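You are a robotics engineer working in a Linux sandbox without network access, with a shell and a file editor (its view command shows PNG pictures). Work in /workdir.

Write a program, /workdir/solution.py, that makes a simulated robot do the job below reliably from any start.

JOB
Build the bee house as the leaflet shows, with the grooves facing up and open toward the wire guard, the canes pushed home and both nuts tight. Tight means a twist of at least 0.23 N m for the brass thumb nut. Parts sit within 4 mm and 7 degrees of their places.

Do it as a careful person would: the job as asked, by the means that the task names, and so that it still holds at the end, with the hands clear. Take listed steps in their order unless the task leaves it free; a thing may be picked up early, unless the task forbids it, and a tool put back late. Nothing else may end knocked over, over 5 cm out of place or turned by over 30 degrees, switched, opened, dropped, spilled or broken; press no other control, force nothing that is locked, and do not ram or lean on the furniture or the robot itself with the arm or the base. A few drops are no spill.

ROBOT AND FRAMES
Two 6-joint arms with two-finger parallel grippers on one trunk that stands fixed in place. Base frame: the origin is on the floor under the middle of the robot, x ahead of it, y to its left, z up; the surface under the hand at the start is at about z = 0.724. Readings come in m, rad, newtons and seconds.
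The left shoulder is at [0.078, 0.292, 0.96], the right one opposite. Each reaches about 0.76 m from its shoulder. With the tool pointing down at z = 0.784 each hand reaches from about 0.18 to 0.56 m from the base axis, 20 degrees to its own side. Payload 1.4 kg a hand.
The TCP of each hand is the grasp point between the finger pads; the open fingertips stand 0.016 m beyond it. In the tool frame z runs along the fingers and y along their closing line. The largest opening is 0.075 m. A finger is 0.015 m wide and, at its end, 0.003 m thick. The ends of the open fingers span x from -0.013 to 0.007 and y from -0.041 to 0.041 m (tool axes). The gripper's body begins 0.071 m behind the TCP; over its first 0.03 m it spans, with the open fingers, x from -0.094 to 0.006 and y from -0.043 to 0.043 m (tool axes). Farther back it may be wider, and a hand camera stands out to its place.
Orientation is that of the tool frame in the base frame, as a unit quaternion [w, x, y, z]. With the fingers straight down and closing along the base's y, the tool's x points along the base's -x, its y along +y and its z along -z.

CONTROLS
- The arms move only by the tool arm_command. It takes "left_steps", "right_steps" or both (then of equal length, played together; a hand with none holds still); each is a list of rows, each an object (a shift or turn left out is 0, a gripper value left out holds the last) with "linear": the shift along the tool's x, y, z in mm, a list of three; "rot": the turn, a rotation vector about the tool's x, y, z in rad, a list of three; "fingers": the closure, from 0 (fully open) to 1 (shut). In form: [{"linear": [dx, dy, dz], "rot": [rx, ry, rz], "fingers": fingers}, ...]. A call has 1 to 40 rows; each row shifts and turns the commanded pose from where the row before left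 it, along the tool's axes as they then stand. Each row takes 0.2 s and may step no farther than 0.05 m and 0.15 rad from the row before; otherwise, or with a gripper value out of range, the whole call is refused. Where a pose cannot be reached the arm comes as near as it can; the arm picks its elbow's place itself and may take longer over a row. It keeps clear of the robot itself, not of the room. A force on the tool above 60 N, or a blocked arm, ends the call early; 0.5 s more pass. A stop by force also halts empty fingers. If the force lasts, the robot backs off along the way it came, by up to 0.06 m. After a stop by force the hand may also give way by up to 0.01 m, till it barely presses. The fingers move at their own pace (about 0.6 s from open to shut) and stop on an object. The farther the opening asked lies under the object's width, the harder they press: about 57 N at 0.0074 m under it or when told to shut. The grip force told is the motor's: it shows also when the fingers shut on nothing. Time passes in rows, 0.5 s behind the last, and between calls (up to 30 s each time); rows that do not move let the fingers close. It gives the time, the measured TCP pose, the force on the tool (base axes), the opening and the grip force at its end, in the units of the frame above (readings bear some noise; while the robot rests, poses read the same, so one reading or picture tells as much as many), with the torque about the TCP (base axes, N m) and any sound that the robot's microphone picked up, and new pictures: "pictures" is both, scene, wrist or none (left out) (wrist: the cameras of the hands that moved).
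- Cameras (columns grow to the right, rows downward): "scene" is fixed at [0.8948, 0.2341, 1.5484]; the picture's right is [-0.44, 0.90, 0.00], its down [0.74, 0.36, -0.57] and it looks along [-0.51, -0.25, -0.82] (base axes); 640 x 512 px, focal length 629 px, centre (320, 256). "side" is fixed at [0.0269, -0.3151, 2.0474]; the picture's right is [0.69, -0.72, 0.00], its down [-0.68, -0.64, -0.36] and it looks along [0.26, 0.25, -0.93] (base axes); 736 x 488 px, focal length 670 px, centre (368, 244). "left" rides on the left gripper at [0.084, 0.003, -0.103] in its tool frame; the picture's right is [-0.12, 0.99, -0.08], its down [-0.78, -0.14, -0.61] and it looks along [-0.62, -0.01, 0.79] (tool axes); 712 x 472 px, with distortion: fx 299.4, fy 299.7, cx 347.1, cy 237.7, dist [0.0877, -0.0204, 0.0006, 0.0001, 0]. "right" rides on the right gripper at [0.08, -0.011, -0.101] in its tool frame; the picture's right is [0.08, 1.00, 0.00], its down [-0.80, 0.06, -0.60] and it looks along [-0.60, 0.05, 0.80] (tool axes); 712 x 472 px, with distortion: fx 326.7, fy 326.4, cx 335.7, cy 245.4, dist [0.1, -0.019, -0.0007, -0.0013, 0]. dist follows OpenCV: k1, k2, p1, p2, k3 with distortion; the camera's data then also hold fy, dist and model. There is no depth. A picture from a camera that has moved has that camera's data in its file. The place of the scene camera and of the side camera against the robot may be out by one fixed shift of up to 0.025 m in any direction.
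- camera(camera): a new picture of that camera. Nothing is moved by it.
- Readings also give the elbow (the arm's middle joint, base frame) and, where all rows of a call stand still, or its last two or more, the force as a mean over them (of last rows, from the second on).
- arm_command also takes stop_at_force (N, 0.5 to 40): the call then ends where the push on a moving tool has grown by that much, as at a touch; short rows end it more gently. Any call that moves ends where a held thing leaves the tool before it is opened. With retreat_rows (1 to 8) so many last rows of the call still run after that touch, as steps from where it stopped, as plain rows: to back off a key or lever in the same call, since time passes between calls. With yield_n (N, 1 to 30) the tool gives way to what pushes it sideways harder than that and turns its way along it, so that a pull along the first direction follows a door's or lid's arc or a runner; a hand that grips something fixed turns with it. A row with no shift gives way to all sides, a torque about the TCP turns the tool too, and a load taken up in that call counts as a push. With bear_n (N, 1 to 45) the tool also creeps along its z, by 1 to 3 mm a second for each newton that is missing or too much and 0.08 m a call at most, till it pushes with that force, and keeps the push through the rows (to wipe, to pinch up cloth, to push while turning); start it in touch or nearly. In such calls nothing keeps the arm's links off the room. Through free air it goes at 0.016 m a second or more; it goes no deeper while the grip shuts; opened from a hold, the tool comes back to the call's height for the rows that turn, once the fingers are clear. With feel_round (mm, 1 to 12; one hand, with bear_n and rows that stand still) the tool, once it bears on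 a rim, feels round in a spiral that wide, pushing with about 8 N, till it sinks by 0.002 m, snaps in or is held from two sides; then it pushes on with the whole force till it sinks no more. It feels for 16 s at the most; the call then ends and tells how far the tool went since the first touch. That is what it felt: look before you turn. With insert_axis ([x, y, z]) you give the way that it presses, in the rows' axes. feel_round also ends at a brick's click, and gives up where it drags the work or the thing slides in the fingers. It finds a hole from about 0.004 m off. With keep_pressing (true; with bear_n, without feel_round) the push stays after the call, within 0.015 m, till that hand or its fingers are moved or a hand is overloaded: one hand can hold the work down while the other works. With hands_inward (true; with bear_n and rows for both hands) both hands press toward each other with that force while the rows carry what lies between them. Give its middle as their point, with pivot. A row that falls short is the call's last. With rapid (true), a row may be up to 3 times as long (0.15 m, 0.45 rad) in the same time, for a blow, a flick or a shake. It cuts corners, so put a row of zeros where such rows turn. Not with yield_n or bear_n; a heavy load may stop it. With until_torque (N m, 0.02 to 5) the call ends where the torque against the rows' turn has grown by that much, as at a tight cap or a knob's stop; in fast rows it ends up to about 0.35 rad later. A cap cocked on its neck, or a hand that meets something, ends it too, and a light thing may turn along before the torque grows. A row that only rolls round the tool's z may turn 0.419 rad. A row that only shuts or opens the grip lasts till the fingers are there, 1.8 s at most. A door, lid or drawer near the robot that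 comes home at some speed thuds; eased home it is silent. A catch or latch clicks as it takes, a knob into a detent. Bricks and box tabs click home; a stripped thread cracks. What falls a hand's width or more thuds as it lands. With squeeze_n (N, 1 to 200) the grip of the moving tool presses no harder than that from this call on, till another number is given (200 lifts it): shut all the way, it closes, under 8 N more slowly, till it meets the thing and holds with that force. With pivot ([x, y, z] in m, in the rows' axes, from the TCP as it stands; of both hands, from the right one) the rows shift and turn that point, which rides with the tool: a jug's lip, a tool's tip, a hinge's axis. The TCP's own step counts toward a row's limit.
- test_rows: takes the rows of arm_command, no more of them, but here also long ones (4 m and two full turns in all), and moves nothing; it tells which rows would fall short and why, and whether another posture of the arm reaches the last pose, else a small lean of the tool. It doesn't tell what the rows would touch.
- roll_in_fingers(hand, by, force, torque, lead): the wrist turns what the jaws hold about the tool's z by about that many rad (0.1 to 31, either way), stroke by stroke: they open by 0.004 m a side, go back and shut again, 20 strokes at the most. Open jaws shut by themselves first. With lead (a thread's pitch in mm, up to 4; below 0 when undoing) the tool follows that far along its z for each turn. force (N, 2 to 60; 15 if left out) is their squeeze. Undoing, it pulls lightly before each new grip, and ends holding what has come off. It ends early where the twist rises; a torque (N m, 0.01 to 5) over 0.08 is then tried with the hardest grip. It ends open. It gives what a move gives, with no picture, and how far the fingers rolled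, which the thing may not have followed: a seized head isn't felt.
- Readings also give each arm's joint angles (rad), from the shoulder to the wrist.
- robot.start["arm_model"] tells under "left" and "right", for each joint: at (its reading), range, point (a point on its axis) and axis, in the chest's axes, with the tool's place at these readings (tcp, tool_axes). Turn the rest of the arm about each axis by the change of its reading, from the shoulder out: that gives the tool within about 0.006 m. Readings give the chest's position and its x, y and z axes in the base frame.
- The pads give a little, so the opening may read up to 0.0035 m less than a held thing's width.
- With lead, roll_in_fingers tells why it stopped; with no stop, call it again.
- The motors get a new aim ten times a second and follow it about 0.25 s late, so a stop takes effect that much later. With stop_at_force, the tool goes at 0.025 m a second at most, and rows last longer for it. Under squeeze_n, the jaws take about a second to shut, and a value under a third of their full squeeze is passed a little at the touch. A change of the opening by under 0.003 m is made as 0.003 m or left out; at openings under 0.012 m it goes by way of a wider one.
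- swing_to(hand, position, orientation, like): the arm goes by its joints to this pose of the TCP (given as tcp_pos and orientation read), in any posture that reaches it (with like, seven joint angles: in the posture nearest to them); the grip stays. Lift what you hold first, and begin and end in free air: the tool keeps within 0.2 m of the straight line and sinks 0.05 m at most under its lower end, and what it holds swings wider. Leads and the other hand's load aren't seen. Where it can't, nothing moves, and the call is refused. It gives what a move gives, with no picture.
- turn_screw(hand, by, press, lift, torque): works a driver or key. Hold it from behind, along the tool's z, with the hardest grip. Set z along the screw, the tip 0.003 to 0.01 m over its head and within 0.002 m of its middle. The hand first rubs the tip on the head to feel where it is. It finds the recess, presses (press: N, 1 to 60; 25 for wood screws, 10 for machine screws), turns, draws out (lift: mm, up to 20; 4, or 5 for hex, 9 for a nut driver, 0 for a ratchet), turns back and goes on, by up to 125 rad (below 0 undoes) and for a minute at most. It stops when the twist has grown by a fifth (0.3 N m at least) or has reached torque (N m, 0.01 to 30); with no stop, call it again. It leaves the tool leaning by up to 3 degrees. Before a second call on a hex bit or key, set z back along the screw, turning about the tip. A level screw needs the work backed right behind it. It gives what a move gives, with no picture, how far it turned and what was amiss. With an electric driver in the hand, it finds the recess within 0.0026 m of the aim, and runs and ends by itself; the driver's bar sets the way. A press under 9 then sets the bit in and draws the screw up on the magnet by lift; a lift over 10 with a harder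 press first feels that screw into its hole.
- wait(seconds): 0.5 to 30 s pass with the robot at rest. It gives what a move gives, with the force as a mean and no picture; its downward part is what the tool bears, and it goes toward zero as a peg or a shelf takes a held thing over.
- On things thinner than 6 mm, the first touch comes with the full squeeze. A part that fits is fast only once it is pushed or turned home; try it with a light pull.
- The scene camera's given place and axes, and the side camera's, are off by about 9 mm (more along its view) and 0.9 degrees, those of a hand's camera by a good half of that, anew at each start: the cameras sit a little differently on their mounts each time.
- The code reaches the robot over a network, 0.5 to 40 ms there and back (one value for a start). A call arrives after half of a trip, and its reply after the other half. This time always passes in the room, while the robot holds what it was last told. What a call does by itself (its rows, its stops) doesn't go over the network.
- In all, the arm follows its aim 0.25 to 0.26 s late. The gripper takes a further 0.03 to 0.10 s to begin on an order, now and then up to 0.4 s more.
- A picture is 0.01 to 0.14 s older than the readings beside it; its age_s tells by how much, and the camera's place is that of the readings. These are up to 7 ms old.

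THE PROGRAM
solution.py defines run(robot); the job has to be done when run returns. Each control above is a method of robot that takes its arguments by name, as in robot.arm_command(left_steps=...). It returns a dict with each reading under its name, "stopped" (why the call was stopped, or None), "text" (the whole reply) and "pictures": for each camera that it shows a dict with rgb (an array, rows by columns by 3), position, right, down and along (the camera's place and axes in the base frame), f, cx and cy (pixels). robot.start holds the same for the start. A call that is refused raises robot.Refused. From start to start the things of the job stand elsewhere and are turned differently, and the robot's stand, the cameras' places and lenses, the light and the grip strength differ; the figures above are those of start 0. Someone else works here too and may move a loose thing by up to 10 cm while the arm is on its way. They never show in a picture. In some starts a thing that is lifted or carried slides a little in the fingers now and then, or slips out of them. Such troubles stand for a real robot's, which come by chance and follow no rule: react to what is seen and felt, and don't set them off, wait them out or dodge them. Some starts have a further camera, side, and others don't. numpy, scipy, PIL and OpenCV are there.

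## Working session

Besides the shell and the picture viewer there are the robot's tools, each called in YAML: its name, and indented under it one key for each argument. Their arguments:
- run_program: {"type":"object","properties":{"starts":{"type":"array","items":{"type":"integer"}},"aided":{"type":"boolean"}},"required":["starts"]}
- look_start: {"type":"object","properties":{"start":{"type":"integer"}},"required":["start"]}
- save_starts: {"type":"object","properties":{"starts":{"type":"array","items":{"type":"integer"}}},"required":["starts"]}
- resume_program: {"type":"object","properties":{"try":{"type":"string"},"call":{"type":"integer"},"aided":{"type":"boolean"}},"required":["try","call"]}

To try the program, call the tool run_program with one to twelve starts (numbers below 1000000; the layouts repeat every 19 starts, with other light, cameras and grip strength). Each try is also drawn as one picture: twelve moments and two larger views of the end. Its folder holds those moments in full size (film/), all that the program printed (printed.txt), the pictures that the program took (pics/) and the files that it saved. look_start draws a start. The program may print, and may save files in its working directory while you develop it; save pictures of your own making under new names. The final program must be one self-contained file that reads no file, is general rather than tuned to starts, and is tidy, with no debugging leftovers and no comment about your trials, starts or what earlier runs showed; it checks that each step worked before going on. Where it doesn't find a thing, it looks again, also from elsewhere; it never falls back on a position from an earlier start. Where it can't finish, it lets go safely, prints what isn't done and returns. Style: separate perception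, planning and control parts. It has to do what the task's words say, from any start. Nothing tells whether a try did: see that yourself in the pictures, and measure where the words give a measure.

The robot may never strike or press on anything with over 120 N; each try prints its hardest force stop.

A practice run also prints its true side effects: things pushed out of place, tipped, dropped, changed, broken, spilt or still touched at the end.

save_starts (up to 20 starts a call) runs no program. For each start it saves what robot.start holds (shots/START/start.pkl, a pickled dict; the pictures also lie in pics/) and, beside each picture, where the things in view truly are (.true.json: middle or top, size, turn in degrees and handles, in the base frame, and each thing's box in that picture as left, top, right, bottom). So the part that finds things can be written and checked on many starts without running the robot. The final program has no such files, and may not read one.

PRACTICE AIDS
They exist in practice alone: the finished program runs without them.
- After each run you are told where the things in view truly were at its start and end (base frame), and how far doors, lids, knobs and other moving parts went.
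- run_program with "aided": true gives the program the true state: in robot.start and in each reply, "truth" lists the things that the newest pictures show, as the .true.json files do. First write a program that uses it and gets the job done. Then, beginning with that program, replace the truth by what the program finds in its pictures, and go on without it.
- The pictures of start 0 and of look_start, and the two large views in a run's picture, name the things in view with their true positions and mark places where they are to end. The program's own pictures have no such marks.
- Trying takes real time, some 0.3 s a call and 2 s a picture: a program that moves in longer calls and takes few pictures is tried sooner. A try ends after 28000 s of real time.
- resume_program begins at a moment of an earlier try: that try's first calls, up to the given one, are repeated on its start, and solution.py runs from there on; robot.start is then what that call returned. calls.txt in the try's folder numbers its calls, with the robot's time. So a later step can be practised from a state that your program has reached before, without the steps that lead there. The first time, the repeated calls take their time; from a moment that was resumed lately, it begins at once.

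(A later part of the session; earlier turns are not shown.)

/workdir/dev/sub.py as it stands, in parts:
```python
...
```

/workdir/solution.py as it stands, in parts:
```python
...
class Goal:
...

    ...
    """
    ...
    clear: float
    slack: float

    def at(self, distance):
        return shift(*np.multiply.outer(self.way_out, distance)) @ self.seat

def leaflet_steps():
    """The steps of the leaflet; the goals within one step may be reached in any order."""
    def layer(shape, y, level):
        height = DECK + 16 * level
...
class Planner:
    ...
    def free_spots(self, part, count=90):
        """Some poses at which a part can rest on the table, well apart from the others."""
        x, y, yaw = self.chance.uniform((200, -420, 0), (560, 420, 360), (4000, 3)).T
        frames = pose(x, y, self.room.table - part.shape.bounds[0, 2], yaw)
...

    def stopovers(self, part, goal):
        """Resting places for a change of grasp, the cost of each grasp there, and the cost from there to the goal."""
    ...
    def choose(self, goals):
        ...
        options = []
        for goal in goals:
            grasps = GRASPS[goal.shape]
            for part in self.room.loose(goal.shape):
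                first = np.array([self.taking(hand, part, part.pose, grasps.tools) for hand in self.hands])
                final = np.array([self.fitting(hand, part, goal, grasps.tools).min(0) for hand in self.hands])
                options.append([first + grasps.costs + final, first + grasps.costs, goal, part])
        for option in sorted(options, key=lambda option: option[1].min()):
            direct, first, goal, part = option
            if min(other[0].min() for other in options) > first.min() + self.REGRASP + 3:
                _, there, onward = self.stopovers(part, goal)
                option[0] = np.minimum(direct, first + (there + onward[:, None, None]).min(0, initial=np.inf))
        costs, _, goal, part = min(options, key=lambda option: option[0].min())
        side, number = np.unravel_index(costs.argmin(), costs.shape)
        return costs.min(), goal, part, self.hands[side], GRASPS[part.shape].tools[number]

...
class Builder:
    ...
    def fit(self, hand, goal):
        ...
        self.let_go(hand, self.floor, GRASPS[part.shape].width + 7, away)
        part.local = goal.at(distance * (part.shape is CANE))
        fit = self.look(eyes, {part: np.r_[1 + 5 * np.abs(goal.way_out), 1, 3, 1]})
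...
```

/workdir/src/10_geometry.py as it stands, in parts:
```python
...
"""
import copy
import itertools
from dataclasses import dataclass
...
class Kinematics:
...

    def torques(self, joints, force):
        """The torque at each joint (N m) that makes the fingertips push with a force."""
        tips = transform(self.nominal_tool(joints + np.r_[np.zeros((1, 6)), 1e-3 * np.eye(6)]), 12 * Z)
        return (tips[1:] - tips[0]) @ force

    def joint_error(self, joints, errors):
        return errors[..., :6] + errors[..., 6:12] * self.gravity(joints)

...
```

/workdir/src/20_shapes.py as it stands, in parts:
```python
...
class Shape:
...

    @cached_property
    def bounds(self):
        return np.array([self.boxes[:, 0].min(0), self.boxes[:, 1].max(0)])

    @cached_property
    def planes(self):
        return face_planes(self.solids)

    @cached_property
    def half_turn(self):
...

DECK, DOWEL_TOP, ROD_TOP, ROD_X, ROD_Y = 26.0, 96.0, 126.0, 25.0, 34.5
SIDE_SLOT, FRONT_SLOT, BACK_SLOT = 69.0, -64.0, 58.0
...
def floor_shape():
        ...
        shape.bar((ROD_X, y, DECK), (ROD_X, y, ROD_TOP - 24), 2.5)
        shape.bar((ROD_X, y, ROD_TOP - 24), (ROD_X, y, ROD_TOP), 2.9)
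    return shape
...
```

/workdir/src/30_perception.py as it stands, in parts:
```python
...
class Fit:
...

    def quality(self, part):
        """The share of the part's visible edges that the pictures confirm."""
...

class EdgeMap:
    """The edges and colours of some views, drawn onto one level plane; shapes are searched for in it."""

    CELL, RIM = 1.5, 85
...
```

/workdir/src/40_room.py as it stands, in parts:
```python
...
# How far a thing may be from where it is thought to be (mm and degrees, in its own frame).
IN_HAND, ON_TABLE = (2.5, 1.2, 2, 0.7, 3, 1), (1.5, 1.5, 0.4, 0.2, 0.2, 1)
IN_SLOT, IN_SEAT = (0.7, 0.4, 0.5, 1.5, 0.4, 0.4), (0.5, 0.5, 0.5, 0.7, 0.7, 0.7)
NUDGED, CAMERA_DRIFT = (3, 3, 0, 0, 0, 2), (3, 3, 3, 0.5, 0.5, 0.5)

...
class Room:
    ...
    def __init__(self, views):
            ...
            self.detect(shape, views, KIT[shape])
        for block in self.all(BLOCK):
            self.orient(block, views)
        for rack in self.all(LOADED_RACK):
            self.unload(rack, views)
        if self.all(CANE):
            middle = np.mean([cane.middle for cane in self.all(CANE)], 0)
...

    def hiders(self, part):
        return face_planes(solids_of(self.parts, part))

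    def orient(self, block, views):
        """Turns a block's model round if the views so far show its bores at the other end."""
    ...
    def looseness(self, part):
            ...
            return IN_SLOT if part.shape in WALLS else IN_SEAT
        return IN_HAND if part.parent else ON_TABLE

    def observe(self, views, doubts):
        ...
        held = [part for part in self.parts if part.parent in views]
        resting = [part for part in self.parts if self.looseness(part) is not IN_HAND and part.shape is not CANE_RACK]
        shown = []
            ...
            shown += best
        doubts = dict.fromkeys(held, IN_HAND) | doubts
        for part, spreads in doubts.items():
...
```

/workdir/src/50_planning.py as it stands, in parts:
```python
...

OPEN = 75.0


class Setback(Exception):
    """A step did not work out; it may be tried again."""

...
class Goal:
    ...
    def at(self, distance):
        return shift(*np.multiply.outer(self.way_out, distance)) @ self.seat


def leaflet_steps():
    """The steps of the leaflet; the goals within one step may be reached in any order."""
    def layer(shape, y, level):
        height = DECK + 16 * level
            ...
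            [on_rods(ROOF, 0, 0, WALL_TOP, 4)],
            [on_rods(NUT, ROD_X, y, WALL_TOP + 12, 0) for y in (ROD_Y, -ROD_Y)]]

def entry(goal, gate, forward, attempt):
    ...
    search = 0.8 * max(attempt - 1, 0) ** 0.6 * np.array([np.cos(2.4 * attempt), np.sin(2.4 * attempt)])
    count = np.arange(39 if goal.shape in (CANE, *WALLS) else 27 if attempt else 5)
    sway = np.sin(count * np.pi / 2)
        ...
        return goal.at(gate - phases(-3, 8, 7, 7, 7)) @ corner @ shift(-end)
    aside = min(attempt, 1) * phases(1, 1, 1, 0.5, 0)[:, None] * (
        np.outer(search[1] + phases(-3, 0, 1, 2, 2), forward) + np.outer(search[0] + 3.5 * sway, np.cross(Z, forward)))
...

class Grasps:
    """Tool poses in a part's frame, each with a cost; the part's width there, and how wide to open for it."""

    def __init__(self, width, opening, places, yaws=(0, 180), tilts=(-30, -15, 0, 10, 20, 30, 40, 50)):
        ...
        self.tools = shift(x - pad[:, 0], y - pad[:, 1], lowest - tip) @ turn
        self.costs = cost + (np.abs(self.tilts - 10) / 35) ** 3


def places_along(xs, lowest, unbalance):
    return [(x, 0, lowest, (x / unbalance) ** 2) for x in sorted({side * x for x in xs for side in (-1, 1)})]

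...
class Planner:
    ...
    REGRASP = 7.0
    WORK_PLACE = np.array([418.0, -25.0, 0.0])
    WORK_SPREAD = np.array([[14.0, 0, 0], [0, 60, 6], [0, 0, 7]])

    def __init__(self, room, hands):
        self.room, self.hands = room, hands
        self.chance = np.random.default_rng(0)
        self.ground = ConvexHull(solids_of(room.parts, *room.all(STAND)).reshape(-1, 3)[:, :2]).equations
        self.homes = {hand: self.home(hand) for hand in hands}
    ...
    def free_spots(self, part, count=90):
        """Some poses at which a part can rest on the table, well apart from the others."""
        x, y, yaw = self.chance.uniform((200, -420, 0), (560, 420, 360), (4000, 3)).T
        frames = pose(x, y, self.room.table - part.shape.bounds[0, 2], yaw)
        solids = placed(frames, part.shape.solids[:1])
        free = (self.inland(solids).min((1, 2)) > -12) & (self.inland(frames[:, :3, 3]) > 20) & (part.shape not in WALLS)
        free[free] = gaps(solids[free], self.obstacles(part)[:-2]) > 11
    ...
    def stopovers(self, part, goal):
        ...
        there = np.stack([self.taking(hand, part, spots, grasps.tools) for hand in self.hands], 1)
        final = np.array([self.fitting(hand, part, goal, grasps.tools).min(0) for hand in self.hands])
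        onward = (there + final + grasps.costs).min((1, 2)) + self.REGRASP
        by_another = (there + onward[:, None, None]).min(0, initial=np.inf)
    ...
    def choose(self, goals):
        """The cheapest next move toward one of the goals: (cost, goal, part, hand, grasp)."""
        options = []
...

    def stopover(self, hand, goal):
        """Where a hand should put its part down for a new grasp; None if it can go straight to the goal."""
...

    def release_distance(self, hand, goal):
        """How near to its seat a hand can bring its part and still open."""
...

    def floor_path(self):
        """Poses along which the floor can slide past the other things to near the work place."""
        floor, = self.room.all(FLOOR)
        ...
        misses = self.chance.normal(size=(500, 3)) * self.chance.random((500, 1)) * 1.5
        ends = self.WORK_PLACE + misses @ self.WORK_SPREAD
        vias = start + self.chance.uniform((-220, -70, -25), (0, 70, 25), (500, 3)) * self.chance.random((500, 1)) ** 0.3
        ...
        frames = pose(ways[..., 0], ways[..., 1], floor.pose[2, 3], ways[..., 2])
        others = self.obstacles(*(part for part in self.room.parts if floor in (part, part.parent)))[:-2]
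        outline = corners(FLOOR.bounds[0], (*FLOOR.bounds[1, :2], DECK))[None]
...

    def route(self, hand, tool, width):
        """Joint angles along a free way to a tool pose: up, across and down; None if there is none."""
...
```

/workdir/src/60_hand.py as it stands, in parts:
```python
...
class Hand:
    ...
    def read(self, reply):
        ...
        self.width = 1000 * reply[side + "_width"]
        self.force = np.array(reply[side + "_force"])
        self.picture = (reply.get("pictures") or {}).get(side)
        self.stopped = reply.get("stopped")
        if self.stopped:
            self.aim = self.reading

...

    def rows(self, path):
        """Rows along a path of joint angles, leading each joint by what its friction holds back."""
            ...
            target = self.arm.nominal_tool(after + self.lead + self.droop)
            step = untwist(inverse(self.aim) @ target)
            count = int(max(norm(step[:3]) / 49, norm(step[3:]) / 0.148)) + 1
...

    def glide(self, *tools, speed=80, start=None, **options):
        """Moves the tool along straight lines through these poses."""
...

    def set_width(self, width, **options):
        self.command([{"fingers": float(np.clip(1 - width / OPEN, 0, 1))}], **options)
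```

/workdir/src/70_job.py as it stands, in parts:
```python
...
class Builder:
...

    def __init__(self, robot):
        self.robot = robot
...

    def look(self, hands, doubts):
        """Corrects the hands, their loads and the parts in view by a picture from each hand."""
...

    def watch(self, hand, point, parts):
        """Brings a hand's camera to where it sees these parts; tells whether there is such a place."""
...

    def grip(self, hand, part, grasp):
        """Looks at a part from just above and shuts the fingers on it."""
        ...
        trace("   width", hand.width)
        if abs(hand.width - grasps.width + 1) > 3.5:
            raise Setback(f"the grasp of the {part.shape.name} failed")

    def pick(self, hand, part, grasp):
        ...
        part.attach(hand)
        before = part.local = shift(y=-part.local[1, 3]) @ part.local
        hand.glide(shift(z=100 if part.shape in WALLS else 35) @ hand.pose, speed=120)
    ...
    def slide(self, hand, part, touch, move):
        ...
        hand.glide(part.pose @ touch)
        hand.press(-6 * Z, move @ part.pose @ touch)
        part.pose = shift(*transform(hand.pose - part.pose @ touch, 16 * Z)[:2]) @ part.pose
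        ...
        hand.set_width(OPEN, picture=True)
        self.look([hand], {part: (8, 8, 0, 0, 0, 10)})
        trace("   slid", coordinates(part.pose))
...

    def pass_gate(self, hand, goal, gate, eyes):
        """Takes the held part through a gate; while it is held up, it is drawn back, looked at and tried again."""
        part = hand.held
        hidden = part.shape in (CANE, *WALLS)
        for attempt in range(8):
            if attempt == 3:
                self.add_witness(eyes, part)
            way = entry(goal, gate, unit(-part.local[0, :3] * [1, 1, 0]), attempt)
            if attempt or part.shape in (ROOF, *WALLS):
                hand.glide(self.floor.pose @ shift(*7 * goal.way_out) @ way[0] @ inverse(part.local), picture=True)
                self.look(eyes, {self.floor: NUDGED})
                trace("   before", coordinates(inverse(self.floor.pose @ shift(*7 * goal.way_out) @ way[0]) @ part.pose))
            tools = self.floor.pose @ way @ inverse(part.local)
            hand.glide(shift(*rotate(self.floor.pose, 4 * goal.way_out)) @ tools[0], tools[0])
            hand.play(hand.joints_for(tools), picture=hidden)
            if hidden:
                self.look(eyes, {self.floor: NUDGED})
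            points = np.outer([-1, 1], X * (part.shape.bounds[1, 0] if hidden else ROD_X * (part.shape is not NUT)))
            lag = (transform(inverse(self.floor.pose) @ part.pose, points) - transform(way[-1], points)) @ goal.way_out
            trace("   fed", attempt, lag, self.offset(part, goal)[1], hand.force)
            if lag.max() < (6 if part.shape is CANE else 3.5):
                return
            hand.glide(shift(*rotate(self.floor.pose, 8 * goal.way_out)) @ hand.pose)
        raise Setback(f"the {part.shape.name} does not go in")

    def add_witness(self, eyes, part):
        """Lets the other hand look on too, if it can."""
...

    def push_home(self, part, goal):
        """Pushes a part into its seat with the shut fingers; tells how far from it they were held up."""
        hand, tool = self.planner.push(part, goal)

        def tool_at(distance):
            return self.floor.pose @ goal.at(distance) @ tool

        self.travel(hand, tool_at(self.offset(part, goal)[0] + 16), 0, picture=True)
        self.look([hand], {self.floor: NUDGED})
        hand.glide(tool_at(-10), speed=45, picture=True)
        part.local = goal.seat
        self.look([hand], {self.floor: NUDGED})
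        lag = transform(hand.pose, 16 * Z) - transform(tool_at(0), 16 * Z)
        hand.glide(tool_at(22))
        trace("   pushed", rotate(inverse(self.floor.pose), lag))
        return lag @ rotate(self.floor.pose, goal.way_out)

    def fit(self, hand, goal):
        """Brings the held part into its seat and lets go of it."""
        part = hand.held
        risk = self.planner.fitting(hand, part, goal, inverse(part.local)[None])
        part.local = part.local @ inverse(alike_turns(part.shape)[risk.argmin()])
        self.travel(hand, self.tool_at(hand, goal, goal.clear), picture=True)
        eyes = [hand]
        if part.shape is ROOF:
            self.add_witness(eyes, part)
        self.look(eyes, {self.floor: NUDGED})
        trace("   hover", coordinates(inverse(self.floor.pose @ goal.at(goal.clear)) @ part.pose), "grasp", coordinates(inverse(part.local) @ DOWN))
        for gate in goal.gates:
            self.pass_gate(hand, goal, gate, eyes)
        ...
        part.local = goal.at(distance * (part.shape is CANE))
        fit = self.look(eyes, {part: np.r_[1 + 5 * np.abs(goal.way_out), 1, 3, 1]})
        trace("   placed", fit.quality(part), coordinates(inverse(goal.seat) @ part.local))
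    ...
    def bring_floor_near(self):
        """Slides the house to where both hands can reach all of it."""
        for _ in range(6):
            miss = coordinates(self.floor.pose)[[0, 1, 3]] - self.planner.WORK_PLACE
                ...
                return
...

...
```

```bash
cd /workdir && cp -r src tmp/src_before_main && python3 - <<'E'
exec(open('dev/sub.py').read())
# geometry
cut('10','    def torques(self','    def joint_error','''    def torques(self, joints, force):
        """The torque at each joint (N m) that makes the fingertips push with a force."""
        nudged = joints[..., None, :] + np.r_[np.zeros((1, 6)), 1e-3 * np.eye(6)]
        tips = transform(self.nominal_tool(nudged), 12 * Z)
        return (tips[..., 1:, :] - tips[..., :1, :]) @ force

''')
# shapes
sub('20','''    @cached_property
    def planes(self):
        return face_planes(self.solids)
''','''    @cached_property
    def planes(self):
        return face_planes(self.solids)

    @cached_property
    def weight(self):
        """In newtons, if it is made of wood."""
        return 6e-6 * np.diff(self.boxes, axis=1).prod(-1).sum()
''')
sub('20','DECK, DOWEL_TOP, ROD_TOP, ROD_X, ROD_Y = 26.0, 96.0, 126.0, 25.0, 34.5','DECK, DOWEL_TOP, THREAD_TOP, ROD_TOP, ROD_X, ROD_Y = 26.0, 96.0, 120.0, 126.0, 25.0, 34.5')
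sub('20','''        shape.bar((ROD_X, y, ROD_TOP - 24), (ROD_X, y, ROD_TOP), 2.9)''','''        shape.bar((ROD_X, y, ROD_TOP - 24), (ROD_X, y, THREAD_TOP), 2.9)
        shape.bar((ROD_X, y, THREAD_TOP), (ROD_X, y, ROD_TOP), 2.4)''')
# perception
cut('30','    def quality(self, part):','\n\nclass EdgeMap','''    def quality(self, part, unseen=0.0):
        """The share of the visible edges of a part, and of what it carries, that the pictures confirm."""
        family = [other for other in self.parts if part in (other, other.parent)]
        return (sum(map(self.found.get, family)) + 5 * unseen) / (sum(map(self.seen.get, family)) + 5)
''')
# room
sub('40','IN_HAND, ON_TABLE = (2.5, 1.2, 2, 0.7, 3, 1), (1.5, 1.5, 0.4, 0.2, 0.2, 1)\nIN_SLOT, IN_SEAT = (0.7, 0.4, 0.5, 1.5, 0.4, 0.4), (0.5, 0.5, 0.5, 0.7, 0.7, 0.7)',
'IN_HAND, NUT_IN_HAND = (2.5, 1.2, 2, 0.7, 3, 1), (1.5, 1.5, 2, 0.1, 0.1, 0.1)\nIN_SLOT, IN_SEAT = (0.7, 0.4, 0.5, 1.5, 0.4, 0.4), (0.5, 0.5, 0.5, 0.7, 0.7, 0.7)\nON_TABLE, ON_THREAD = (1.5, 1.5, 0.4, 0.2, 0.2, 1), (0.3, 0.3, 1.5, 0, 0, 0)')
sub('40','''        for block in self.all(BLOCK):
            self.orient(block, views)
        for rack in self.all(LOADED_RACK):
            self.unload(rack, views)
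        if self.all(CANE):''','''        self.resolve(self.parts, views)
        if self.all(CANE):''')
sub('40','''    def hiders(self, part):''','''    def family(self, part):
        return [other for other in self.parts if part in (other, other.parent)]

    def missing(self):
        """The shapes of which the kit has more than the room."""
        shapes = [LOADED_RACK if part.shape is WALL_RACK else part.shape for part in self.parts] + [STAND]
        return [shape for shape, count in KIT.items() if shapes.count(shape) < count]

    def hiders(self, part):''')
sub('40','''    def orient(self, block, views):''','''    def resolve(self, parts, views):
        """Reads from the views what the outlines of newly found parts leave open."""
        for part in list(parts):
            if part.shape is BLOCK:
                self.orient(part, views)
            elif part.shape is LOADED_RACK:
                self.unload(part, views)

    def orient(self, block, views):''')
sub('40','''        return IN_HAND if part.parent else ON_TABLE''','''        if part.parent:
            return NUT_IN_HAND if part.shape is NUT else IN_HAND
        return ON_TABLE''')
sub('40','''if self.looseness(part) is not IN_HAND and part.shape is not CANE_RACK]''','''if part.parent in (None, *self.parts) and part.shape is not CANE_RACK]''')
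sub('40','dict.fromkeys(held, IN_HAND) | doubts','{part: self.looseness(part) for part in held} | doubts')
# planning
sub('50','[on_rods(NUT, ROD_X, y, WALL_TOP + 12, 0) for y in (ROD_Y, -ROD_Y)]]','[on_rods(NUT, ROD_X, y, THREAD_TOP, 0) for y in (ROD_Y, -ROD_Y)]]')
sub('50','OPEN = 75.0\n','''OPEN = 75.0
# Where the house should stand (x, y, yaw) so that the hands reach it from the step with this part on.
WORK_PLACES = {CANE: (418.0, -25.0, 0.0), SHORT_WALL: (385.0, -10.0, 0.0)}
WORK_SPREAD = np.array([[14.0, 0, 0], [0, 60, 6], [0, 0, 7]])
''')
sub('50','''    WORK_PLACE = np.array([418.0, -25.0, 0.0])
    WORK_SPREAD = np.array([[14.0, 0, 0], [0, 60, 6], [0, 0, 7]])
''','')
sub('50','def floor_path(self):','def floor_path(self, place):')
sub('50','to near the work place.','to near a work place.')
sub('50','ends = self.WORK_PLACE + misses @ self.WORK_SPREAD','ends = place + misses @ WORK_SPREAD')
sub('50','self.obstacles(*(part for part in self.room.parts if floor in (part, part.parent)))','self.obstacles(*self.room.family(floor))',0)
sub('50','else 27 if attempt else 5)','else 14 if attempt else 5)')
cut('50','    aside = min(attempt, 1)','\n\nclass Grasps','''    aside = 0.6 * np.r_[search, 0] + np.outer(min(attempt, 1) * phases(1, 1, 1, 0.3, 0) * sway, np.cross(2.5 * Z, forward))
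    return goal.at(gate - phases(-2, 2, 3.5, 6, 7)) @ pose(*(aside - 0.4 * forward).T)
''')
sub('50','''    def route(self, hand''','''    def sweep(self, nut):
        """The hand that can turn a nut farthest in one stroke, and its poses relative to the nut's foot."""
        tools = pose(yaw=np.arange(192, -193, -8)) @ shift(z=28) @ DOWN
        strokes = []
        for hand in self.hands:
            risk = risks(hand.arm, shift(*nut.pose[:3, 3]) @ tools, GRASPS[NUT].opening,
                         self.obstacles(*self.room.family(nut.parent)))
            strokes += [(hand, tools[run]) for run in ndimage.find_objects(ndimage.label(risk < 4.5)[0])]
        hand, tools = max(strokes, key=lambda stroke: len(stroke[1]), default=(None, []))
        if len(tools) < 4:
            raise Setback("no hand has room to turn the nut")
        return hand, tools

    def route(self, hand''')
# hand
sub('60','''        self.force = np.array(reply[side + "_force"])
''','''        self.force, self.torque = np.array(reply[side + "_force"]), reply[side + "_wrist_torque"][2]
''')
cut('60','    def rows(self, path):','            step = untwist(inverse(self.aim) @ target)','''    def pressing(self, joints, force):
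        """The aims for the soft joints at which the fingertips push with a force."""
        return joints + self.arm.torques(joints, force) / self.STIFFNESS

    def rows(self, path):
        """Rows along a path of joint angles, leading each joint by what its friction and the load hold back."""
        rows = []
        for before, after in itertools.pairwise(self.pressing(path, Z * (self.held.shape.weight if self.held else 0))):
            self.lead = np.clip(self.lead + 4 * (after - before), -self.FRICTION, self.FRICTION)
            target = self.arm.nominal_tool(after + self.lead + self.droop)
''')
sub('60','''            if self.stopped:
                raise''','''            if self.stopped and "torque" not in self.stopped:
                raise''')
cut('60','    def glide(self','    def set_width','''    def glide(self, *tools, speed=80, force=(0, 0, 0), **options):
        """Moves the tool along straight lines through these poses, pushing on what it touches with a force."""
        way = np.concatenate([straight(*pair) for pair in itertools.pairwise([self.pose, *tools])])
        self.play(np.r_[[self.joints], self.pressing(self.joints_for(way), force)], speed, **options)

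''')
# job
sub('70','hand.press(-6 * Z, move @ part.pose @ touch)','hand.glide(move @ part.pose @ touch, speed=60, force=-6 * Z)')
cut('70','    def __init__(self, robot):','    def look(self','''    PATIENCE, TIGHT = 7, 0.36

    def __init__(self, robot):
        self.robot = robot
        self.hands = [Hand(robot, side) for side in ("left", "right")]
        self.room = Room(survey(robot, self.hands))
        self.planner = Planner(self.room, self.hands)
        self.steps = leaflet_steps()

    @property
    def floor(self):
        return self.room.all(FLOOR)[0]

''')
cut('70','    def watch(self','    def grip(self','''    def watch(self, hand, point, parts, skip=0):
        """Brings a hand's camera to where it sees these parts; tells whether there is such a place."""
        for tool in self.planner.viewpoints(hand, point, parts)[skip:skip + 3]:
            if norm((tool - hand.pose)[:3, 3]) < 30 and np.trace(tool[:3, :3].T @ hand.pose[:3, :3]) > 2.95:
                return True
            if self.planner.route(hand, tool, hand.width) is not None:
                self.travel(hand, tool, None if hand.held else OPEN, picture=True)
                return True
        return False

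    def search(self, shape, near=(400, 0)):
        """Looks for one more part of a shape: from three sides round a place, then all over the table."""
        places = sorted(itertools.product((250, 450, 650), range(-480, 480, 190)), key=lambda xy: norm(np.subtract(xy, near)))
        views = []
        for number, place in enumerate(np.array([near] * 3 + places)):
            ghosts = [Part(shape, pose(*place + offset, self.room.table)) for offset in itertools.product((-70, 0, 70), repeat=2)]
            hands = sorted(self.hands, key=lambda hand: norm(hand.arm.base[:2] - place))
            hand = next((hand for hand in hands if not hand.held
                         and self.watch(hand, ghosts[4].middle, ghosts, skip=6 * number * (number < 3))), None)
            if hand:
                self.look([hand], {})
                views.append(hand.view)
                for part in self.room.detect(shape, views[-3:], 1, place - 140, place + 140):
                    self.room.resolve([part], views[-3:])
                    return part
        raise Setback(f"no {shape.name} is to be seen")

    def find_again(self, part):
        """Searches for a part that is not where it was; what it carries has gone with it."""
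        family = self.room.family(part)
        self.room.parts = [other for other in self.room.parts if other not in family]
        found = self.search(part.shape, part.middle[:2])
        part.pose, part.direction_proof = found.pose, found.direction_proof
        self.room.parts[-1:] = family

    def confirm(self, hand, part):
        """Looks at a resting part; if it is not where it was, it is searched for."""
        doubt = (1, 0.5, 0, 3, 0, 0.5) if part.parent else (15, 2, 0, 0, 0, 1) if part.shape is CANE else NUDGED
        if self.look([hand], {part: doubt}).quality(part) < 0.5:
            self.relocate([hand], part.parent or part)

    def check_house(self, eyes):
        if self.look(eyes, {self.floor: NUDGED}).quality(self.floor, unseen=1.0) < 0.5:
            self.relocate(eyes, self.floor)

    def relocate(self, eyes, part):
        if self.look(eyes, {part: PUSHED}).quality(part) < 0.55:
            self.find_again(part)
            raise Setback(f"the {part.shape.name} has been moved")

''')
sub('40','NUDGED, CAMERA_DRIFT = (3, 3, 0, 0, 0, 2), (3, 3, 3, 0.5, 0.5, 0.5)','NUDGED, PUSHED, CAMERA_DRIFT = (3, 3, 0, 0, 0, 2), (8, 8, 0, 0, 0, 7), (3, 3, 3, 0.5, 0.5, 0.5)')
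sub('70','self.look([hand], {part: (8, 8, 0, 0, 0, 10)})','self.relocate([hand], part)')
sub('70','self.look([hand], {self.floor: (8, 8, 0, 0, 0, 5)})','self.relocate([hand], self.floor)')
sub('70','        before = part.local = shift','        part.local = shift')
sub('70','''        if abs(hand.width - grasps.width + 1) > 3.5:
            raise Setback(f"the grasp of the {part.shape.name} failed")''','''        if not grasps.holds(hand.width):
            hand.set_width(grasps.opening)
            hand.glide(shift(z=42) @ tool)
            raise Setback(f"the grasp of the {part.shape.name} failed")''')
sub('50','''        self.costs = cost + (np.abs(self.tilts - 10) / 35) ** 3
''','''        self.costs = cost + (np.abs(self.tilts - 10) / 35) ** 3

    def holds(self, width):
        return -4.5 < width - self.width < 2.5
''')
cut('70','    def pass_gate(self','    def add_witness','''    def pass_gate(self, hand, goal, gate, eyes):
        """Takes the held part through a gate; while it is held up, it is drawn back, looked at and tried again."""
        part = hand.held
        on_rod = part.shape not in (CANE, *WALLS)
        for attempt in range(18 if on_rod else 7):
            if attempt == 4:
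                self.add_witness(eyes, part)
            way = entry(goal, gate, unit(-part.local[0, :3] * [1, 1, 0]), attempt)
            if (attempt % 3 == 1 if on_rod else attempt) or (attempt == 0 and part.shape in (ROOF, NUT, *WALLS)):
                hand.glide(self.floor.pose @ shift(*7 * goal.way_out) @ way[0] @ inverse(part.local), picture=True)
                self.check_house(eyes)
                trace("   before", coordinates(inverse(self.floor.pose @ shift(*7 * goal.way_out) @ way[0]) @ part.pose))
            tools = self.floor.pose @ way @ inverse(part.local)
            hand.glide(shift(*rotate(self.floor.pose, 4 * goal.way_out)) @ tools[0], tools[0])
            hand.play(hand.joints_for(tools), picture=not on_rod)
            if not on_rod:
                self.check_house(eyes)
            points = np.outer([-1, 1], X * (ROD_X * (part.shape is not NUT) if on_rod else part.shape.bounds[1, 0]))
            lag = (transform(inverse(self.floor.pose) @ part.pose, points) - transform(way[-1], points)) @ goal.way_out
            trace("   fed", attempt, lag, self.offset(part, goal)[1], hand.force)
            if lag.max() < (6 if part.shape is CANE else 3.5):
                return
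            hand.glide(shift(*rotate(self.floor.pose, 8 * goal.way_out)) @ hand.pose)
        raise Setback(f"the {part.shape.name} does not go in")

''')
cut('70','    def push_home(self','    def fit(self','''    def push_home(self, part, goal):
        """Pushes a part into its seat with the shut fingers, and looks where it ends."""
        hand, tool = self.planner.push(part, goal)

        def tool_at(distance):
            return self.floor.pose @ goal.at(distance) @ tool

        self.travel(hand, tool_at(self.offset(part, goal)[0] + 16), 0, picture=True)
        self.check_house([hand])
        hand.glide(tool_at(-10), speed=45, picture=True)
        part.local = goal.seat
        self.look([hand], {self.floor: NUDGED})
        lag = transform(hand.pose - tool_at(0), 16 * Z) @ rotate(self.floor.pose, goal.way_out)
        trace("   pushed", lag)
        part.local = goal.at(max(lag, 0))
        hand.glide(tool_at(max(lag, 0) + 22), picture=True)
        return self.inspect([hand], part, goal)

    def inspect(self, eyes, part, goal):
        """Looks at a part that has been let go; tells how far its worst corner is out of its seat along the way."""
        fit = self.look(eyes, {self.floor: NUDGED, part: np.r_[1 + 4 * np.abs(goal.way_out), 1, 3, 1]})
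        trace("   placed", fit.quality(part), coordinates(inverse(goal.seat) @ part.local))
        if fit.quality(part, unseen=1.0) < 0.35:
            part.attach(None)
            self.find_again(part)
            raise Setback(f"the {part.shape.name} has not stayed in its place")
        return (transform(part.local - goal.seat, part.shape.bounds * X) @ goal.way_out).max()

''')
cut('70','        if part.shape is ROOF:\n            self.add_witness','        trace("   hover"','''        if part.shape in (ROOF, NUT):
            self.add_witness(eyes, part)
        self.check_house(eyes)
''')
cut('70','        fit = self.look(eyes, {part: np.r_[1 + 5','        for _ in range(6):','''        gap = self.inspect(eyes, part, goal)
        for limit in (2, 2.5, 3):
            if gap > limit:
                gap = self.push_home(part, goal)
        if gap > 4:
            part.attach(None)
            raise Setback(f"the {part.shape.name} does not go home")

    def bring_floor_near(self, place):
        """Slides the house toward a work place."""
''')
sub('70','''- self.planner.WORK_PLACE
            if norm(miss @ np.linalg.inv(self.planner.WORK_SPREAD)) < 1.4:''','''- place
            if norm(miss @ np.linalg.inv(WORK_SPREAD)) < 1.4:''')
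sub('70','self.planner.floor_path()','self.planner.floor_path(place)')
cut('70','    def advance(self, goals):',None,'''    def turn(self, hand, tools, firm):
        """Turns a nut by one stroke; tells the largest twist. A firm stroke bears down, so that the house stays put."""
        hand.set_width(0, squeeze_n=200 if firm else 15)
        if not GRASPS[NUT].holds(hand.width):
            raise Setback("the grasp of the nut failed")
        path = hand.pressing(hand.joints_for(tools), -Z * (14 if firm else 3))
        done, largest = 0, 0.0
        while done < len(path) - 1 and largest < self.TIGHT:
            last = done + 1 if done and hand.torque > 0.12 else len(path) - 1
            hand.play(path[[done, *range(done, last + 1)]], **({"until_torque": 0.18} if firm else {}))
            done = max(done + 1, np.abs(path[:, 5] - hand.joints[5]).argmin()) if hand.stopped else last
            largest = max(largest, hand.torque)
            trace("   turned", firm, done, hand.torque, hand.force)
        hand.play(hand.joints_for(tools[[done, done]]))
        hand.set_width(GRASPS[NUT].width + 11, squeeze_n=200)
        return largest

    def tighten(self, nut):
        """Runs a nut down with a light grip, then turns it firmly until the wrist feels enough twist."""
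        hand, stroke = self.planner.sweep(nut)
        self.park(self.planner.other(hand))
        self.travel(hand, shift(*nut.pose[:3, 3] + 40 * Z) @ stroke[0], GRASPS[NUT].opening, picture=True)
        self.check_house([hand])
        hand.glide(shift(*nut.pose[:3, 3] + 25 * Z) @ stroke[0], shift(*nut.pose[:3, 3]) @ stroke[0], picture=True)
        nearly = 0
        for turns in np.arange(0, 14, len(stroke) / 47):
            self.look([hand], {self.floor: NUDGED, nut: ON_THREAD})
            gap, tools = nut.local[2, 3] - WALL_TOP - ROOF.level, shift(*nut.pose[:3, 3]) @ stroke
            trace("  nut", hand.side, len(stroke), gap, (hand.pose - tools[0])[:3, 3])
            largest = self.turn(hand, tools, firm=gap < 1.2 or turns > 7)
            nearly += largest > 0.8 * self.TIGHT
            if largest >= self.TIGHT or nearly == 2:
                hand.glide(shift(z=45) @ hand.pose)
                return
            hand.play(hand.joints_for(tools[::-1]), picture=True)
        raise Setback("the nut does not get tight")

    def take_next(self, goals):
        """Takes up a part for one of these goals, or first brings it within reach or sight."""
        cost, _, part, hand, grasp = self.planner.choose(goals)
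        trace("PLAN", part.shape.name, hand.side, cost, coordinates(part.pose)[[0, 1, 3]], coordinates(grasp @ DOWN)[[0, 3, 4]])
        risk = self.planner.taking(hand, part, part.pose, grasp[None])[0] if cost < np.inf else cost
        if risk > 7 and part.shape in (PALE_TRAY, DARK_TRAY, BLOCK, ROOF):
            effort, slider, touch, move = self.planner.slide(part)
            if effort < risk:
                trace("slide", risk, effort, slider.side, move[:2, 3], coordinates(part.pose @ touch @ DOWN))
                self.slide(slider, part, touch, move)
                return
        if cost == np.inf:
            raise Setback(f"the {part.shape.name} is out of reach")
        if part.shape is BLOCK and part.direction_proof < 6:
            self.watch(hand, part.middle, [Part(BLOCK_ENDS, part.pose)], skip=3 * self.planner.setbacks)
            self.confirm(hand, part)
            if part.direction_proof < 6:
                raise Setback("the bores of the cane block are not to be seen")
        else:
            self.pick(hand, part, grasp)

    def advance(self, goals):
        """Reaches one of these goals and takes it off the list."""
        for _ in range(12):
            hand = next((hand for hand in self.hands if hand.held), None)
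            if not hand:
                self.take_next(goals)
                continue
            goal, spot = self.planner.destination(hand, goals)
            if spot is None:
                try:
                    self.fit(hand, goal)
                finally:
                    goals[:] = [goal for goal in goals if not goal.reached(self.floor, self.room.parts)]
                return
            self.put_down(hand, spot)
        raise Setback(f"no grasp suits the {goals[0].shape.name}")

    def take_stock(self):
        """Searches for what has slipped out of a hand or has not been seen yet."""
        for hand in self.hands:
            if hand.held and not GRASPS[hand.held.shape].holds(hand.width):
                part, hand.held = hand.held, None
                part.attach(None)
                self.find_again(part)
        while missing := self.room.missing():
            self.search(missing[0])

    def persist(self, task, *arguments):
        """Carries out a task, trying it again after a setback."""
        for self.planner.setbacks in range(self.PATIENCE + 1):
            try:
                save(self)
                self.take_stock()
                return task(*arguments)
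            except (Setback, self.robot.Refused) as setback:
                trace("SETBACK", setback)
                if self.planner.setbacks == self.PATIENCE:
                    raise Setback(setback) from None

    def build(self):
        for goals in filter(None, self.steps):
            if goals[0].shape in WORK_PLACES:
                self.persist(self.bring_floor_near, WORK_PLACES[goals[0].shape])
            while goals:
                self.persist(self.advance, goals)
        nuts = self.room.all(NUT)
        for nut in nuts + nuts[:1]:
            self.persist(self.tighten, nut)

    def withdraw(self):
        """Sets down what the hands still hold and takes them clear."""
        for hand in self.hands:
            with contextlib.suppress(Setback):
                if hand.held:
                    self.put_down(hand, self.planner.resting_place(hand))
                self.park(hand)


def run(robot):
    builder = Builder(robot)
    try:
        builder.build()
        print("The bee house is built and both nuts are tight.")
    except Setback as setback:
        left = [f"fitting a {goal.shape.name}" for goals in builder.steps for goal in goals] + ["tightening the nuts"]
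        print(f"Stopped because {setback}. Not done: {', '.join(dict.fromkeys(left))}.")
    builder.withdraw()
''')
sub('10','import copy\n','import contextlib\nimport copy\n')
sub('50','''        return shift(*np.multiply.outer(self.way_out, distance)) @ self.seat
''','''        return shift(*np.multiply.outer(self.way_out, distance)) @ self.seat

    def reached(self, floor, parts):
        misses = [(part.local - self.seat)[:3, 3] for part in parts if part.shape is self.shape and part.parent is floor]
        return any(norm(miss - max(miss @ self.way_out, 0) * self.way_out) < 8 for miss in misses)
''')
cut('50','    def stopover(self, hand, goal):','    def release_distance','''    def destination(self, hand, goals):
        """The goal that suits the part in a hand best, and where to put it down first if it needs a new grasp."""
        part, grasp = hand.held, inverse(hand.held.local)[None]
        options = [(self.fitting(hand, part, goal, grasp).min() + 4 * self.setbacks * self.chance.random(), goal, None)
                   for goal in goals if goal.shape is part.shape]
        for _, goal, _ in list(options):
            if min(option[0] for option in options) > self.REGRASP:
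                spots, _, onward = self.stopovers(part, goal)
                costs = self.taking(hand, part, spots, grasp)[:, 0] + np.minimum(onward, 100)
                options += [(cost, goal, spot) for cost, spot in zip(costs, spots)]
        cost, goal, spot = min(options, key=lambda option: option[0])
        if cost == np.inf:
            raise Setback(f"the {part.shape.name} can neither be fitted nor put down")
        return goal, spot

    def resting_place(self, hand):
        spots = self.free_spots(hand.held)
        costs = self.taking(hand, hand.held, spots, inverse(hand.held.local)[None])
        if costs.min(initial=np.inf) == np.inf:
            raise Setback(f"there is no room to put the {hand.held.shape.name} down")
        return spots[costs.argmin()]

''')
cut('50','''        """Some poses at which a part can rest on the table''','        x, y, yaw = self.chance.uniform((200','''        """Some poses at which a part can rest: on the table, well apart from the others, or in the wall rack."""
        if part.shape in WALLS:
            slots = self.room.all(WALL_RACK)[0].pose @ shift(0, RACK_SLOTS, RACK_BOTTOM)
            others = np.array([other.pose[:3, 3] for other in self.room.parts if other.shape in WALLS and other is not part])
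            return np.concatenate(slots[norm(slots[:, None, :3, 3] - others).min(1) > 10, None] @ alike_turns(part.shape))
''')
sub('50',' & (self.inland(frames[:, :3, 3]) > 20) & (part.shape not in WALLS)',' & (self.inland(frames[:, :3, 3]) > 20)')
sub('50','''        self.chance = np.random.default_rng(0)
        self.ground''','''        self.chance, self.setbacks = np.random.default_rng(0), 0
        self.ground''')
sub('50','''                final = np.array([self.fitting(hand, part, goal, grasps.tools).min(0) for hand in self.hands])
                options.append(''','''                first += self.setbacks * self.chance.random(first.shape)
                final = np.array([self.fitting(hand, part, goal, grasps.tools).min(0) for hand in self.hands])
                options.append(''')
sub('50','''(cost, goal, part, hand, grasp)."""''','''(cost, goal, part, hand, grasp); setbacks vary the choice."""''')
E
cat dev/base.py | head -5; ./mk
```

```text
import numpy as np, cv2, pickle, time, os
from scipy.spatial.transform import Rotation as Rot
np.set_printoptions(precision=4,suppress=True,linewidth=200)

DOWN=np.diag([-1.0,1.0,-1.0])
2086 solution.py
```

```bash
cd /workdir && python3 - <<'E'
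exec(open('dev/sub.py').read())
cut('50','    def reached(self','\n\ndef leaflet_steps','''    @property
    def gap(self):
        """How far the worse end of the part is out of its seat."""
        return (transform(self.part.local - self.seat, self.shape.bounds * X) @ self.way_out).max()
''')
sub('50','    slack: float\n','    slack: float\n    part: Part = None\n')
cut('50','''        """Some poses at which a part can rest: on''','        x, y, yaw = self.chance.uniform((200','''        """Some poses at which a part can rest on the table, well apart from the others."""
''')
sub('50',' & (self.inland(frames[:, :3, 3]) > 20)',' & (self.inland(frames[:, :3, 3]) > 20) & (part.shape not in WALLS)')
sub('50','''    def stopovers(self, part, goal):''','''    def free_slots(self):
        rack, = self.room.all(WALL_RACK)
        taken = np.array([wall.local[1, 3] for wall in self.room.parts if wall.parent is rack])
        return np.array([rack.pose @ pose(0, y, RACK_BOTTOM, yaw) for y in RACK_SLOTS for yaw in (0, 180)
                         if (np.abs(taken - y) > 10).all()])

    def stopovers(self, part, goal):''')
sub('50','spots = self.free_spots(hand.held)\n','spots = self.free_slots() if hand.held.shape in WALLS else self.free_spots(hand.held)\n')
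sub('50','''        for option in sorted(options, key=lambda option: option[1].min()):''','''        if not options:
            raise Setback(f"a {goals[0].shape.name} is missing")
        for option in sorted(options, key=lambda option: option[1].min()):''')
cut('70','    def push_home(self','    def fit(self','''    def push_home(self, goal):
        """Pushes a part into its seat with the shut fingers, and looks where it ends."""
        hand, tool = self.planner.push(goal.part, goal)

        def tool_at(distance):
            return self.floor.pose @ goal.at(distance) @ tool

        self.travel(hand, tool_at(goal.gap + 16), 0, picture=True)
        self.check_house([hand])
        hand.glide(tool_at(-10), speed=45, picture=True)
        goal.part.local = goal.seat
        self.check_house([hand])
        lag = max(transform(hand.pose - tool_at(0), 16 * Z) @ rotate(self.floor.pose, goal.way_out), 0)
        trace("   pushed", transform(hand.pose - tool_at(0), 16 * Z), hand.force)
        goal.part.local = goal.at(lag)
        hand.glide(tool_at(lag + 22), picture=True)
        self.inspect([hand], goal)

    def inspect(self, eyes, goal):
        """Looks where a part sits that has been let go."""
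        part = goal.part
        fit = self.look(eyes, {self.floor: NUDGED, part: np.r_[1 + 4 * np.abs(goal.way_out), 1, 3, 1]})
        trace("   placed", fit.quality(part), coordinates(inverse(goal.seat) @ part.local))
        if fit.quality(part, unseen=1.0) < 0.35:
            part.attach(None)
            goal.part = None
            self.find_again(part)
            raise Setback(f"the {part.shape.name} has not stayed in its place")

    def seat(self, goal):
        """Makes sure that a fitted part is home; if it will not go, it counts as loose again."""
        for limit in (2, 2.5, 3):
            if goal.gap > limit:
                self.push_home(goal)
        if goal.gap > 4:
            goal.part.attach(None)
            goal.part = None
            raise Setback(f"the {goal.shape.name} does not go home")

''')
cut('70','        part.local = goal.at(distance * (part.shape is CANE))','    def bring_floor_near','''        goal.part, part.local = part, goal.at(distance * (part.shape is CANE))
        self.inspect(eyes, goal)

''')
cut('70','''            hand = next((hand for hand in self.hands if hand.held), None)''','        raise Setback(f"no grasp suits','''            for goal in goals:
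                if goal.part:
                    self.seat(goal)
                    return goals.remove(goal)
            hand = next((hand for hand in self.hands if hand.held), None)
            if not hand:
                self.take_next(goals)
                continue
            goal, spot = self.planner.destination(hand, goals)
            if spot is None:
                self.fit(hand, goal)
            else:
                self.put_down(hand, spot)
''')
sub('70','last = done + 1 if done and hand.torque > 0.12 else len(path) - 1','last = done + 1 if firm and (done == 0 or hand.torque > 0.12) else len(path) - 1')
sub('70','hand.play(hand.joints_for(tools[[done, done]]))','hand.glide(hand.pose)')
E
cat > mk <<'E'
#!/bin/bash
cd /workdir; if [ -z "$1" ]; then cat src/*.py | grep -v -E '^\s*(trace|trace_look|save)\(' > solution.py; else (cat src/*.py | sed 's/^def run(robot)/def main(robot)/'; cat dev/rec.py dev/$1.py) > solution.py; fi; python3 -m py_compile solution.py && wc -l solution.py
E
echo > dev/full.py
cat > dev/e8.py <<'E'
def main(robot):
    self=b=load('/workdir/runs/040_start1/state30.pkl',robot)
    del b.__dict__['floor'];b.planner.setbacks=0
    b.steps[8]=leaflet_steps()[8][1:]
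    b.hands[0].glide(shift(z=45)@b.hands[0].pose)
    b.build();b.withdraw()
E
./mk e8; python3 -m pyflakes solution.py 2>/dev/null | head; tail -1 runs/040_start1/calls.txt
```

```text
2160 solution.py
402 1068.2 s arm_command
```

resume_program:
  try: "040_start1"
  call: 402

```text
start 1: the program ran to its end; ended at 1070 s after 1 calls; force stops 0; side effects: none; picture: runs/041_start1/film.png
truly, at the start (base frame, m): bee house floor middle [0.513, -0.057, 0.777], turned -103.0 degrees; pale nest tray middle [0.431, 0.32, 0.722], turned -122.0 degrees; pale nest tray middle [0.394, 0.234, 0.722], turned 86.0 degrees; pale nest tray middle [0.297, -0.239, 0.722], turned 82.0 degrees; dark nest tray middle [0.291, -0.161, 0.722], turned 73.0 degrees; dark nest tray middle [0.265, -0.349, 0.722], turned 132.0 degrees; dark nest tray middle [0.367, 0.158, 0.722], turned 89.0 degrees; cane block middle [0.329, 0.079, 0.726], turned -79.0 degrees; cane block middle [0.337, -0.04, 0.726], turned -131.0 degrees; bamboo cane middle [0.634, 0.36, 0.726], turned -104.0 degrees; bamboo cane middle [0.629, 0.33, 0.726], turned -104.0 degrees; bamboo cane middle [0.618, 0.298, 0.726], turned -104.0 degrees; bamboo cane middle [0.611, 0.267, 0.726], turned -104.0 degrees; short wall middle [0.498, -0.172, 0.765], turned -14.0 degrees; long wall middle [0.491, -0.199, 0.765], turned -14.0 degrees; short wall middle [0.484, -0.226, 0.765], turned -14.0 degrees
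truly, at the end (base frame, m): bee house floor middle [0.413, 0.002, 0.777], turned -72.0 degrees; pale nest tray middle [0.405, 0.035, 0.748], turned -72.0 degrees; pale nest tray middle [0.405, 0.035, 0.764], turned -72.0 degrees; pale nest tray middle [0.405, 0.035, 0.78], turned -72.0 degrees; dark nest tray middle [0.427, -0.029, 0.748], turned -72.0 degrees; dark nest tray middle [0.427, -0.029, 0.78], turned -71.0 degrees; dark nest tray middle [0.427, -0.03, 0.764], turned -71.0 degrees; cane block middle [0.405, 0.036, 0.8], turned -71.0 degrees; cane block middle [0.426, -0.03, 0.8], turned -70.0 degrees; bamboo cane middle [0.395, 0.046, 0.799], turned -70.0 degrees; bamboo cane middle [0.424, -0.043, 0.799], turned -70.0 degrees; bamboo cane middle [0.415, -0.021, 0.799], turned -69.0 degrees; bamboo cane middle [0.403, 0.022, 0.799], turned -71.0 degrees; long wall middle [0.471, 0.022, 0.771], turned 108.0 degrees; short wall middle [0.394, 0.069, 0.771], turned 19.0 degrees; wire guard middle [0.355, -0.017, 0.771], turned 108.0 degrees
CRASH
real 1 in calls 1 calls 2
```

```bash
cd /workdir && ./tr | grep -v ' look'
```

```text
1 SETBACK a pale tray is missing
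1 SETBACK a pale tray is missing
1 SETBACK a pale tray is missing
1 SETBACK a pale tray is missing
1 SETBACK a pale tray is missing
1 SETBACK a pale tray is missing
1 SETBACK a pale tray is missing
1 SETBACK a pale tray is missing
1 Traceback (most recent call last):
  File "solution.py", line 2076, in build
    self.persist(self.advance, goals)
    ~~~~~~~~~~~~^^^^^^^^^^^^^^^^^^^^^
  File "solution.py", line 2069, in persist
    raise Setback(setback) from None
<run_path>.Setback: a pale tray is missing
```

```bash
cd /workdir && sed -i 's/b.steps\[8\]=leaflet_steps()\[8\]\[1:\]/b.steps=[leaflet_steps()[8][1:]]/' dev/e8.py && ./mk e8
```

```text
2160 solution.py
```

resume_program:
  try: "040_start1"
  call: 402

```text
start 1: the program ran to its end; ended at 1928 s after 214 calls; force stops 0; side effects: none; picture: runs/042_start1/film.png
truly, at the start (base frame, m): bee house floor middle [0.513, -0.057, 0.777], turned -103.0 degrees; pale nest tray middle [0.431, 0.32, 0.722], turned -122.0 degrees; pale nest tray middle [0.394, 0.234, 0.722], turned 86.0 degrees; pale nest tray middle [0.297, -0.239, 0.722], turned 82.0 degrees; dark nest tray middle [0.291, -0.161, 0.722], turned 73.0 degrees; dark nest tray middle [0.265, -0.349, 0.722], turned 132.0 degrees; dark nest tray middle [0.367, 0.158, 0.722], turned 89.0 degrees; cane block middle [0.329, 0.079, 0.726], turned -79.0 degrees; cane block middle [0.337, -0.04, 0.726], turned -131.0 degrees; bamboo cane middle [0.634, 0.36, 0.726], turned -104.0 degrees; bamboo cane middle [0.629, 0.33, 0.726], turned -104.0 degrees; bamboo cane middle [0.618, 0.298, 0.726], turned -104.0 degrees; bamboo cane middle [0.611, 0.267, 0.726], turned -104.0 degrees; short wall middle [0.498, -0.172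, 0.765], turned -14.0 degrees; long wall middle [0.491, -0.199, 0.765], turned -14.0 degrees; short wall middle [0.484, -0.226, 0.765], turned -14.0 degrees
truly, at the end (base frame, m): bee house floor middle [0.649, -0.103, 0.777], turned -98.0 degrees; long wall middle [0.709, -0.112, 0.771], turned 82.0 degrees; short wall middle [0.661, -0.036, 0.771], turned -8.0 degrees; wire guard middle [0.589, -0.095, 0.771], turned 82.0 degrees; red roof middle [0.647, -0.104, 0.829], turned -98.0 degrees; brass thumb nut middle [0.682, -0.073, 0.841], turned -101.0 degrees; brass thumb nut middle [0.672, -0.142, 0.847], turned 3.0 degrees; pump piston leaflet middle [0.373, -0.579, 0.847], turned 76.0 degrees; new leather middle [0.567, -0.501, 0.72], turned 109.0 degrees; red valve disc middle [0.535, -0.65, 0.719], turned 18.0 degrees; black piston nut middle [0.623, -0.604, 0.721], turned 113.0 degrees; split leather middle [0.723, -0.432, 0.72], turned 67.0 degrees
CRASH
real 1482 in calls 1264 calls 215
```

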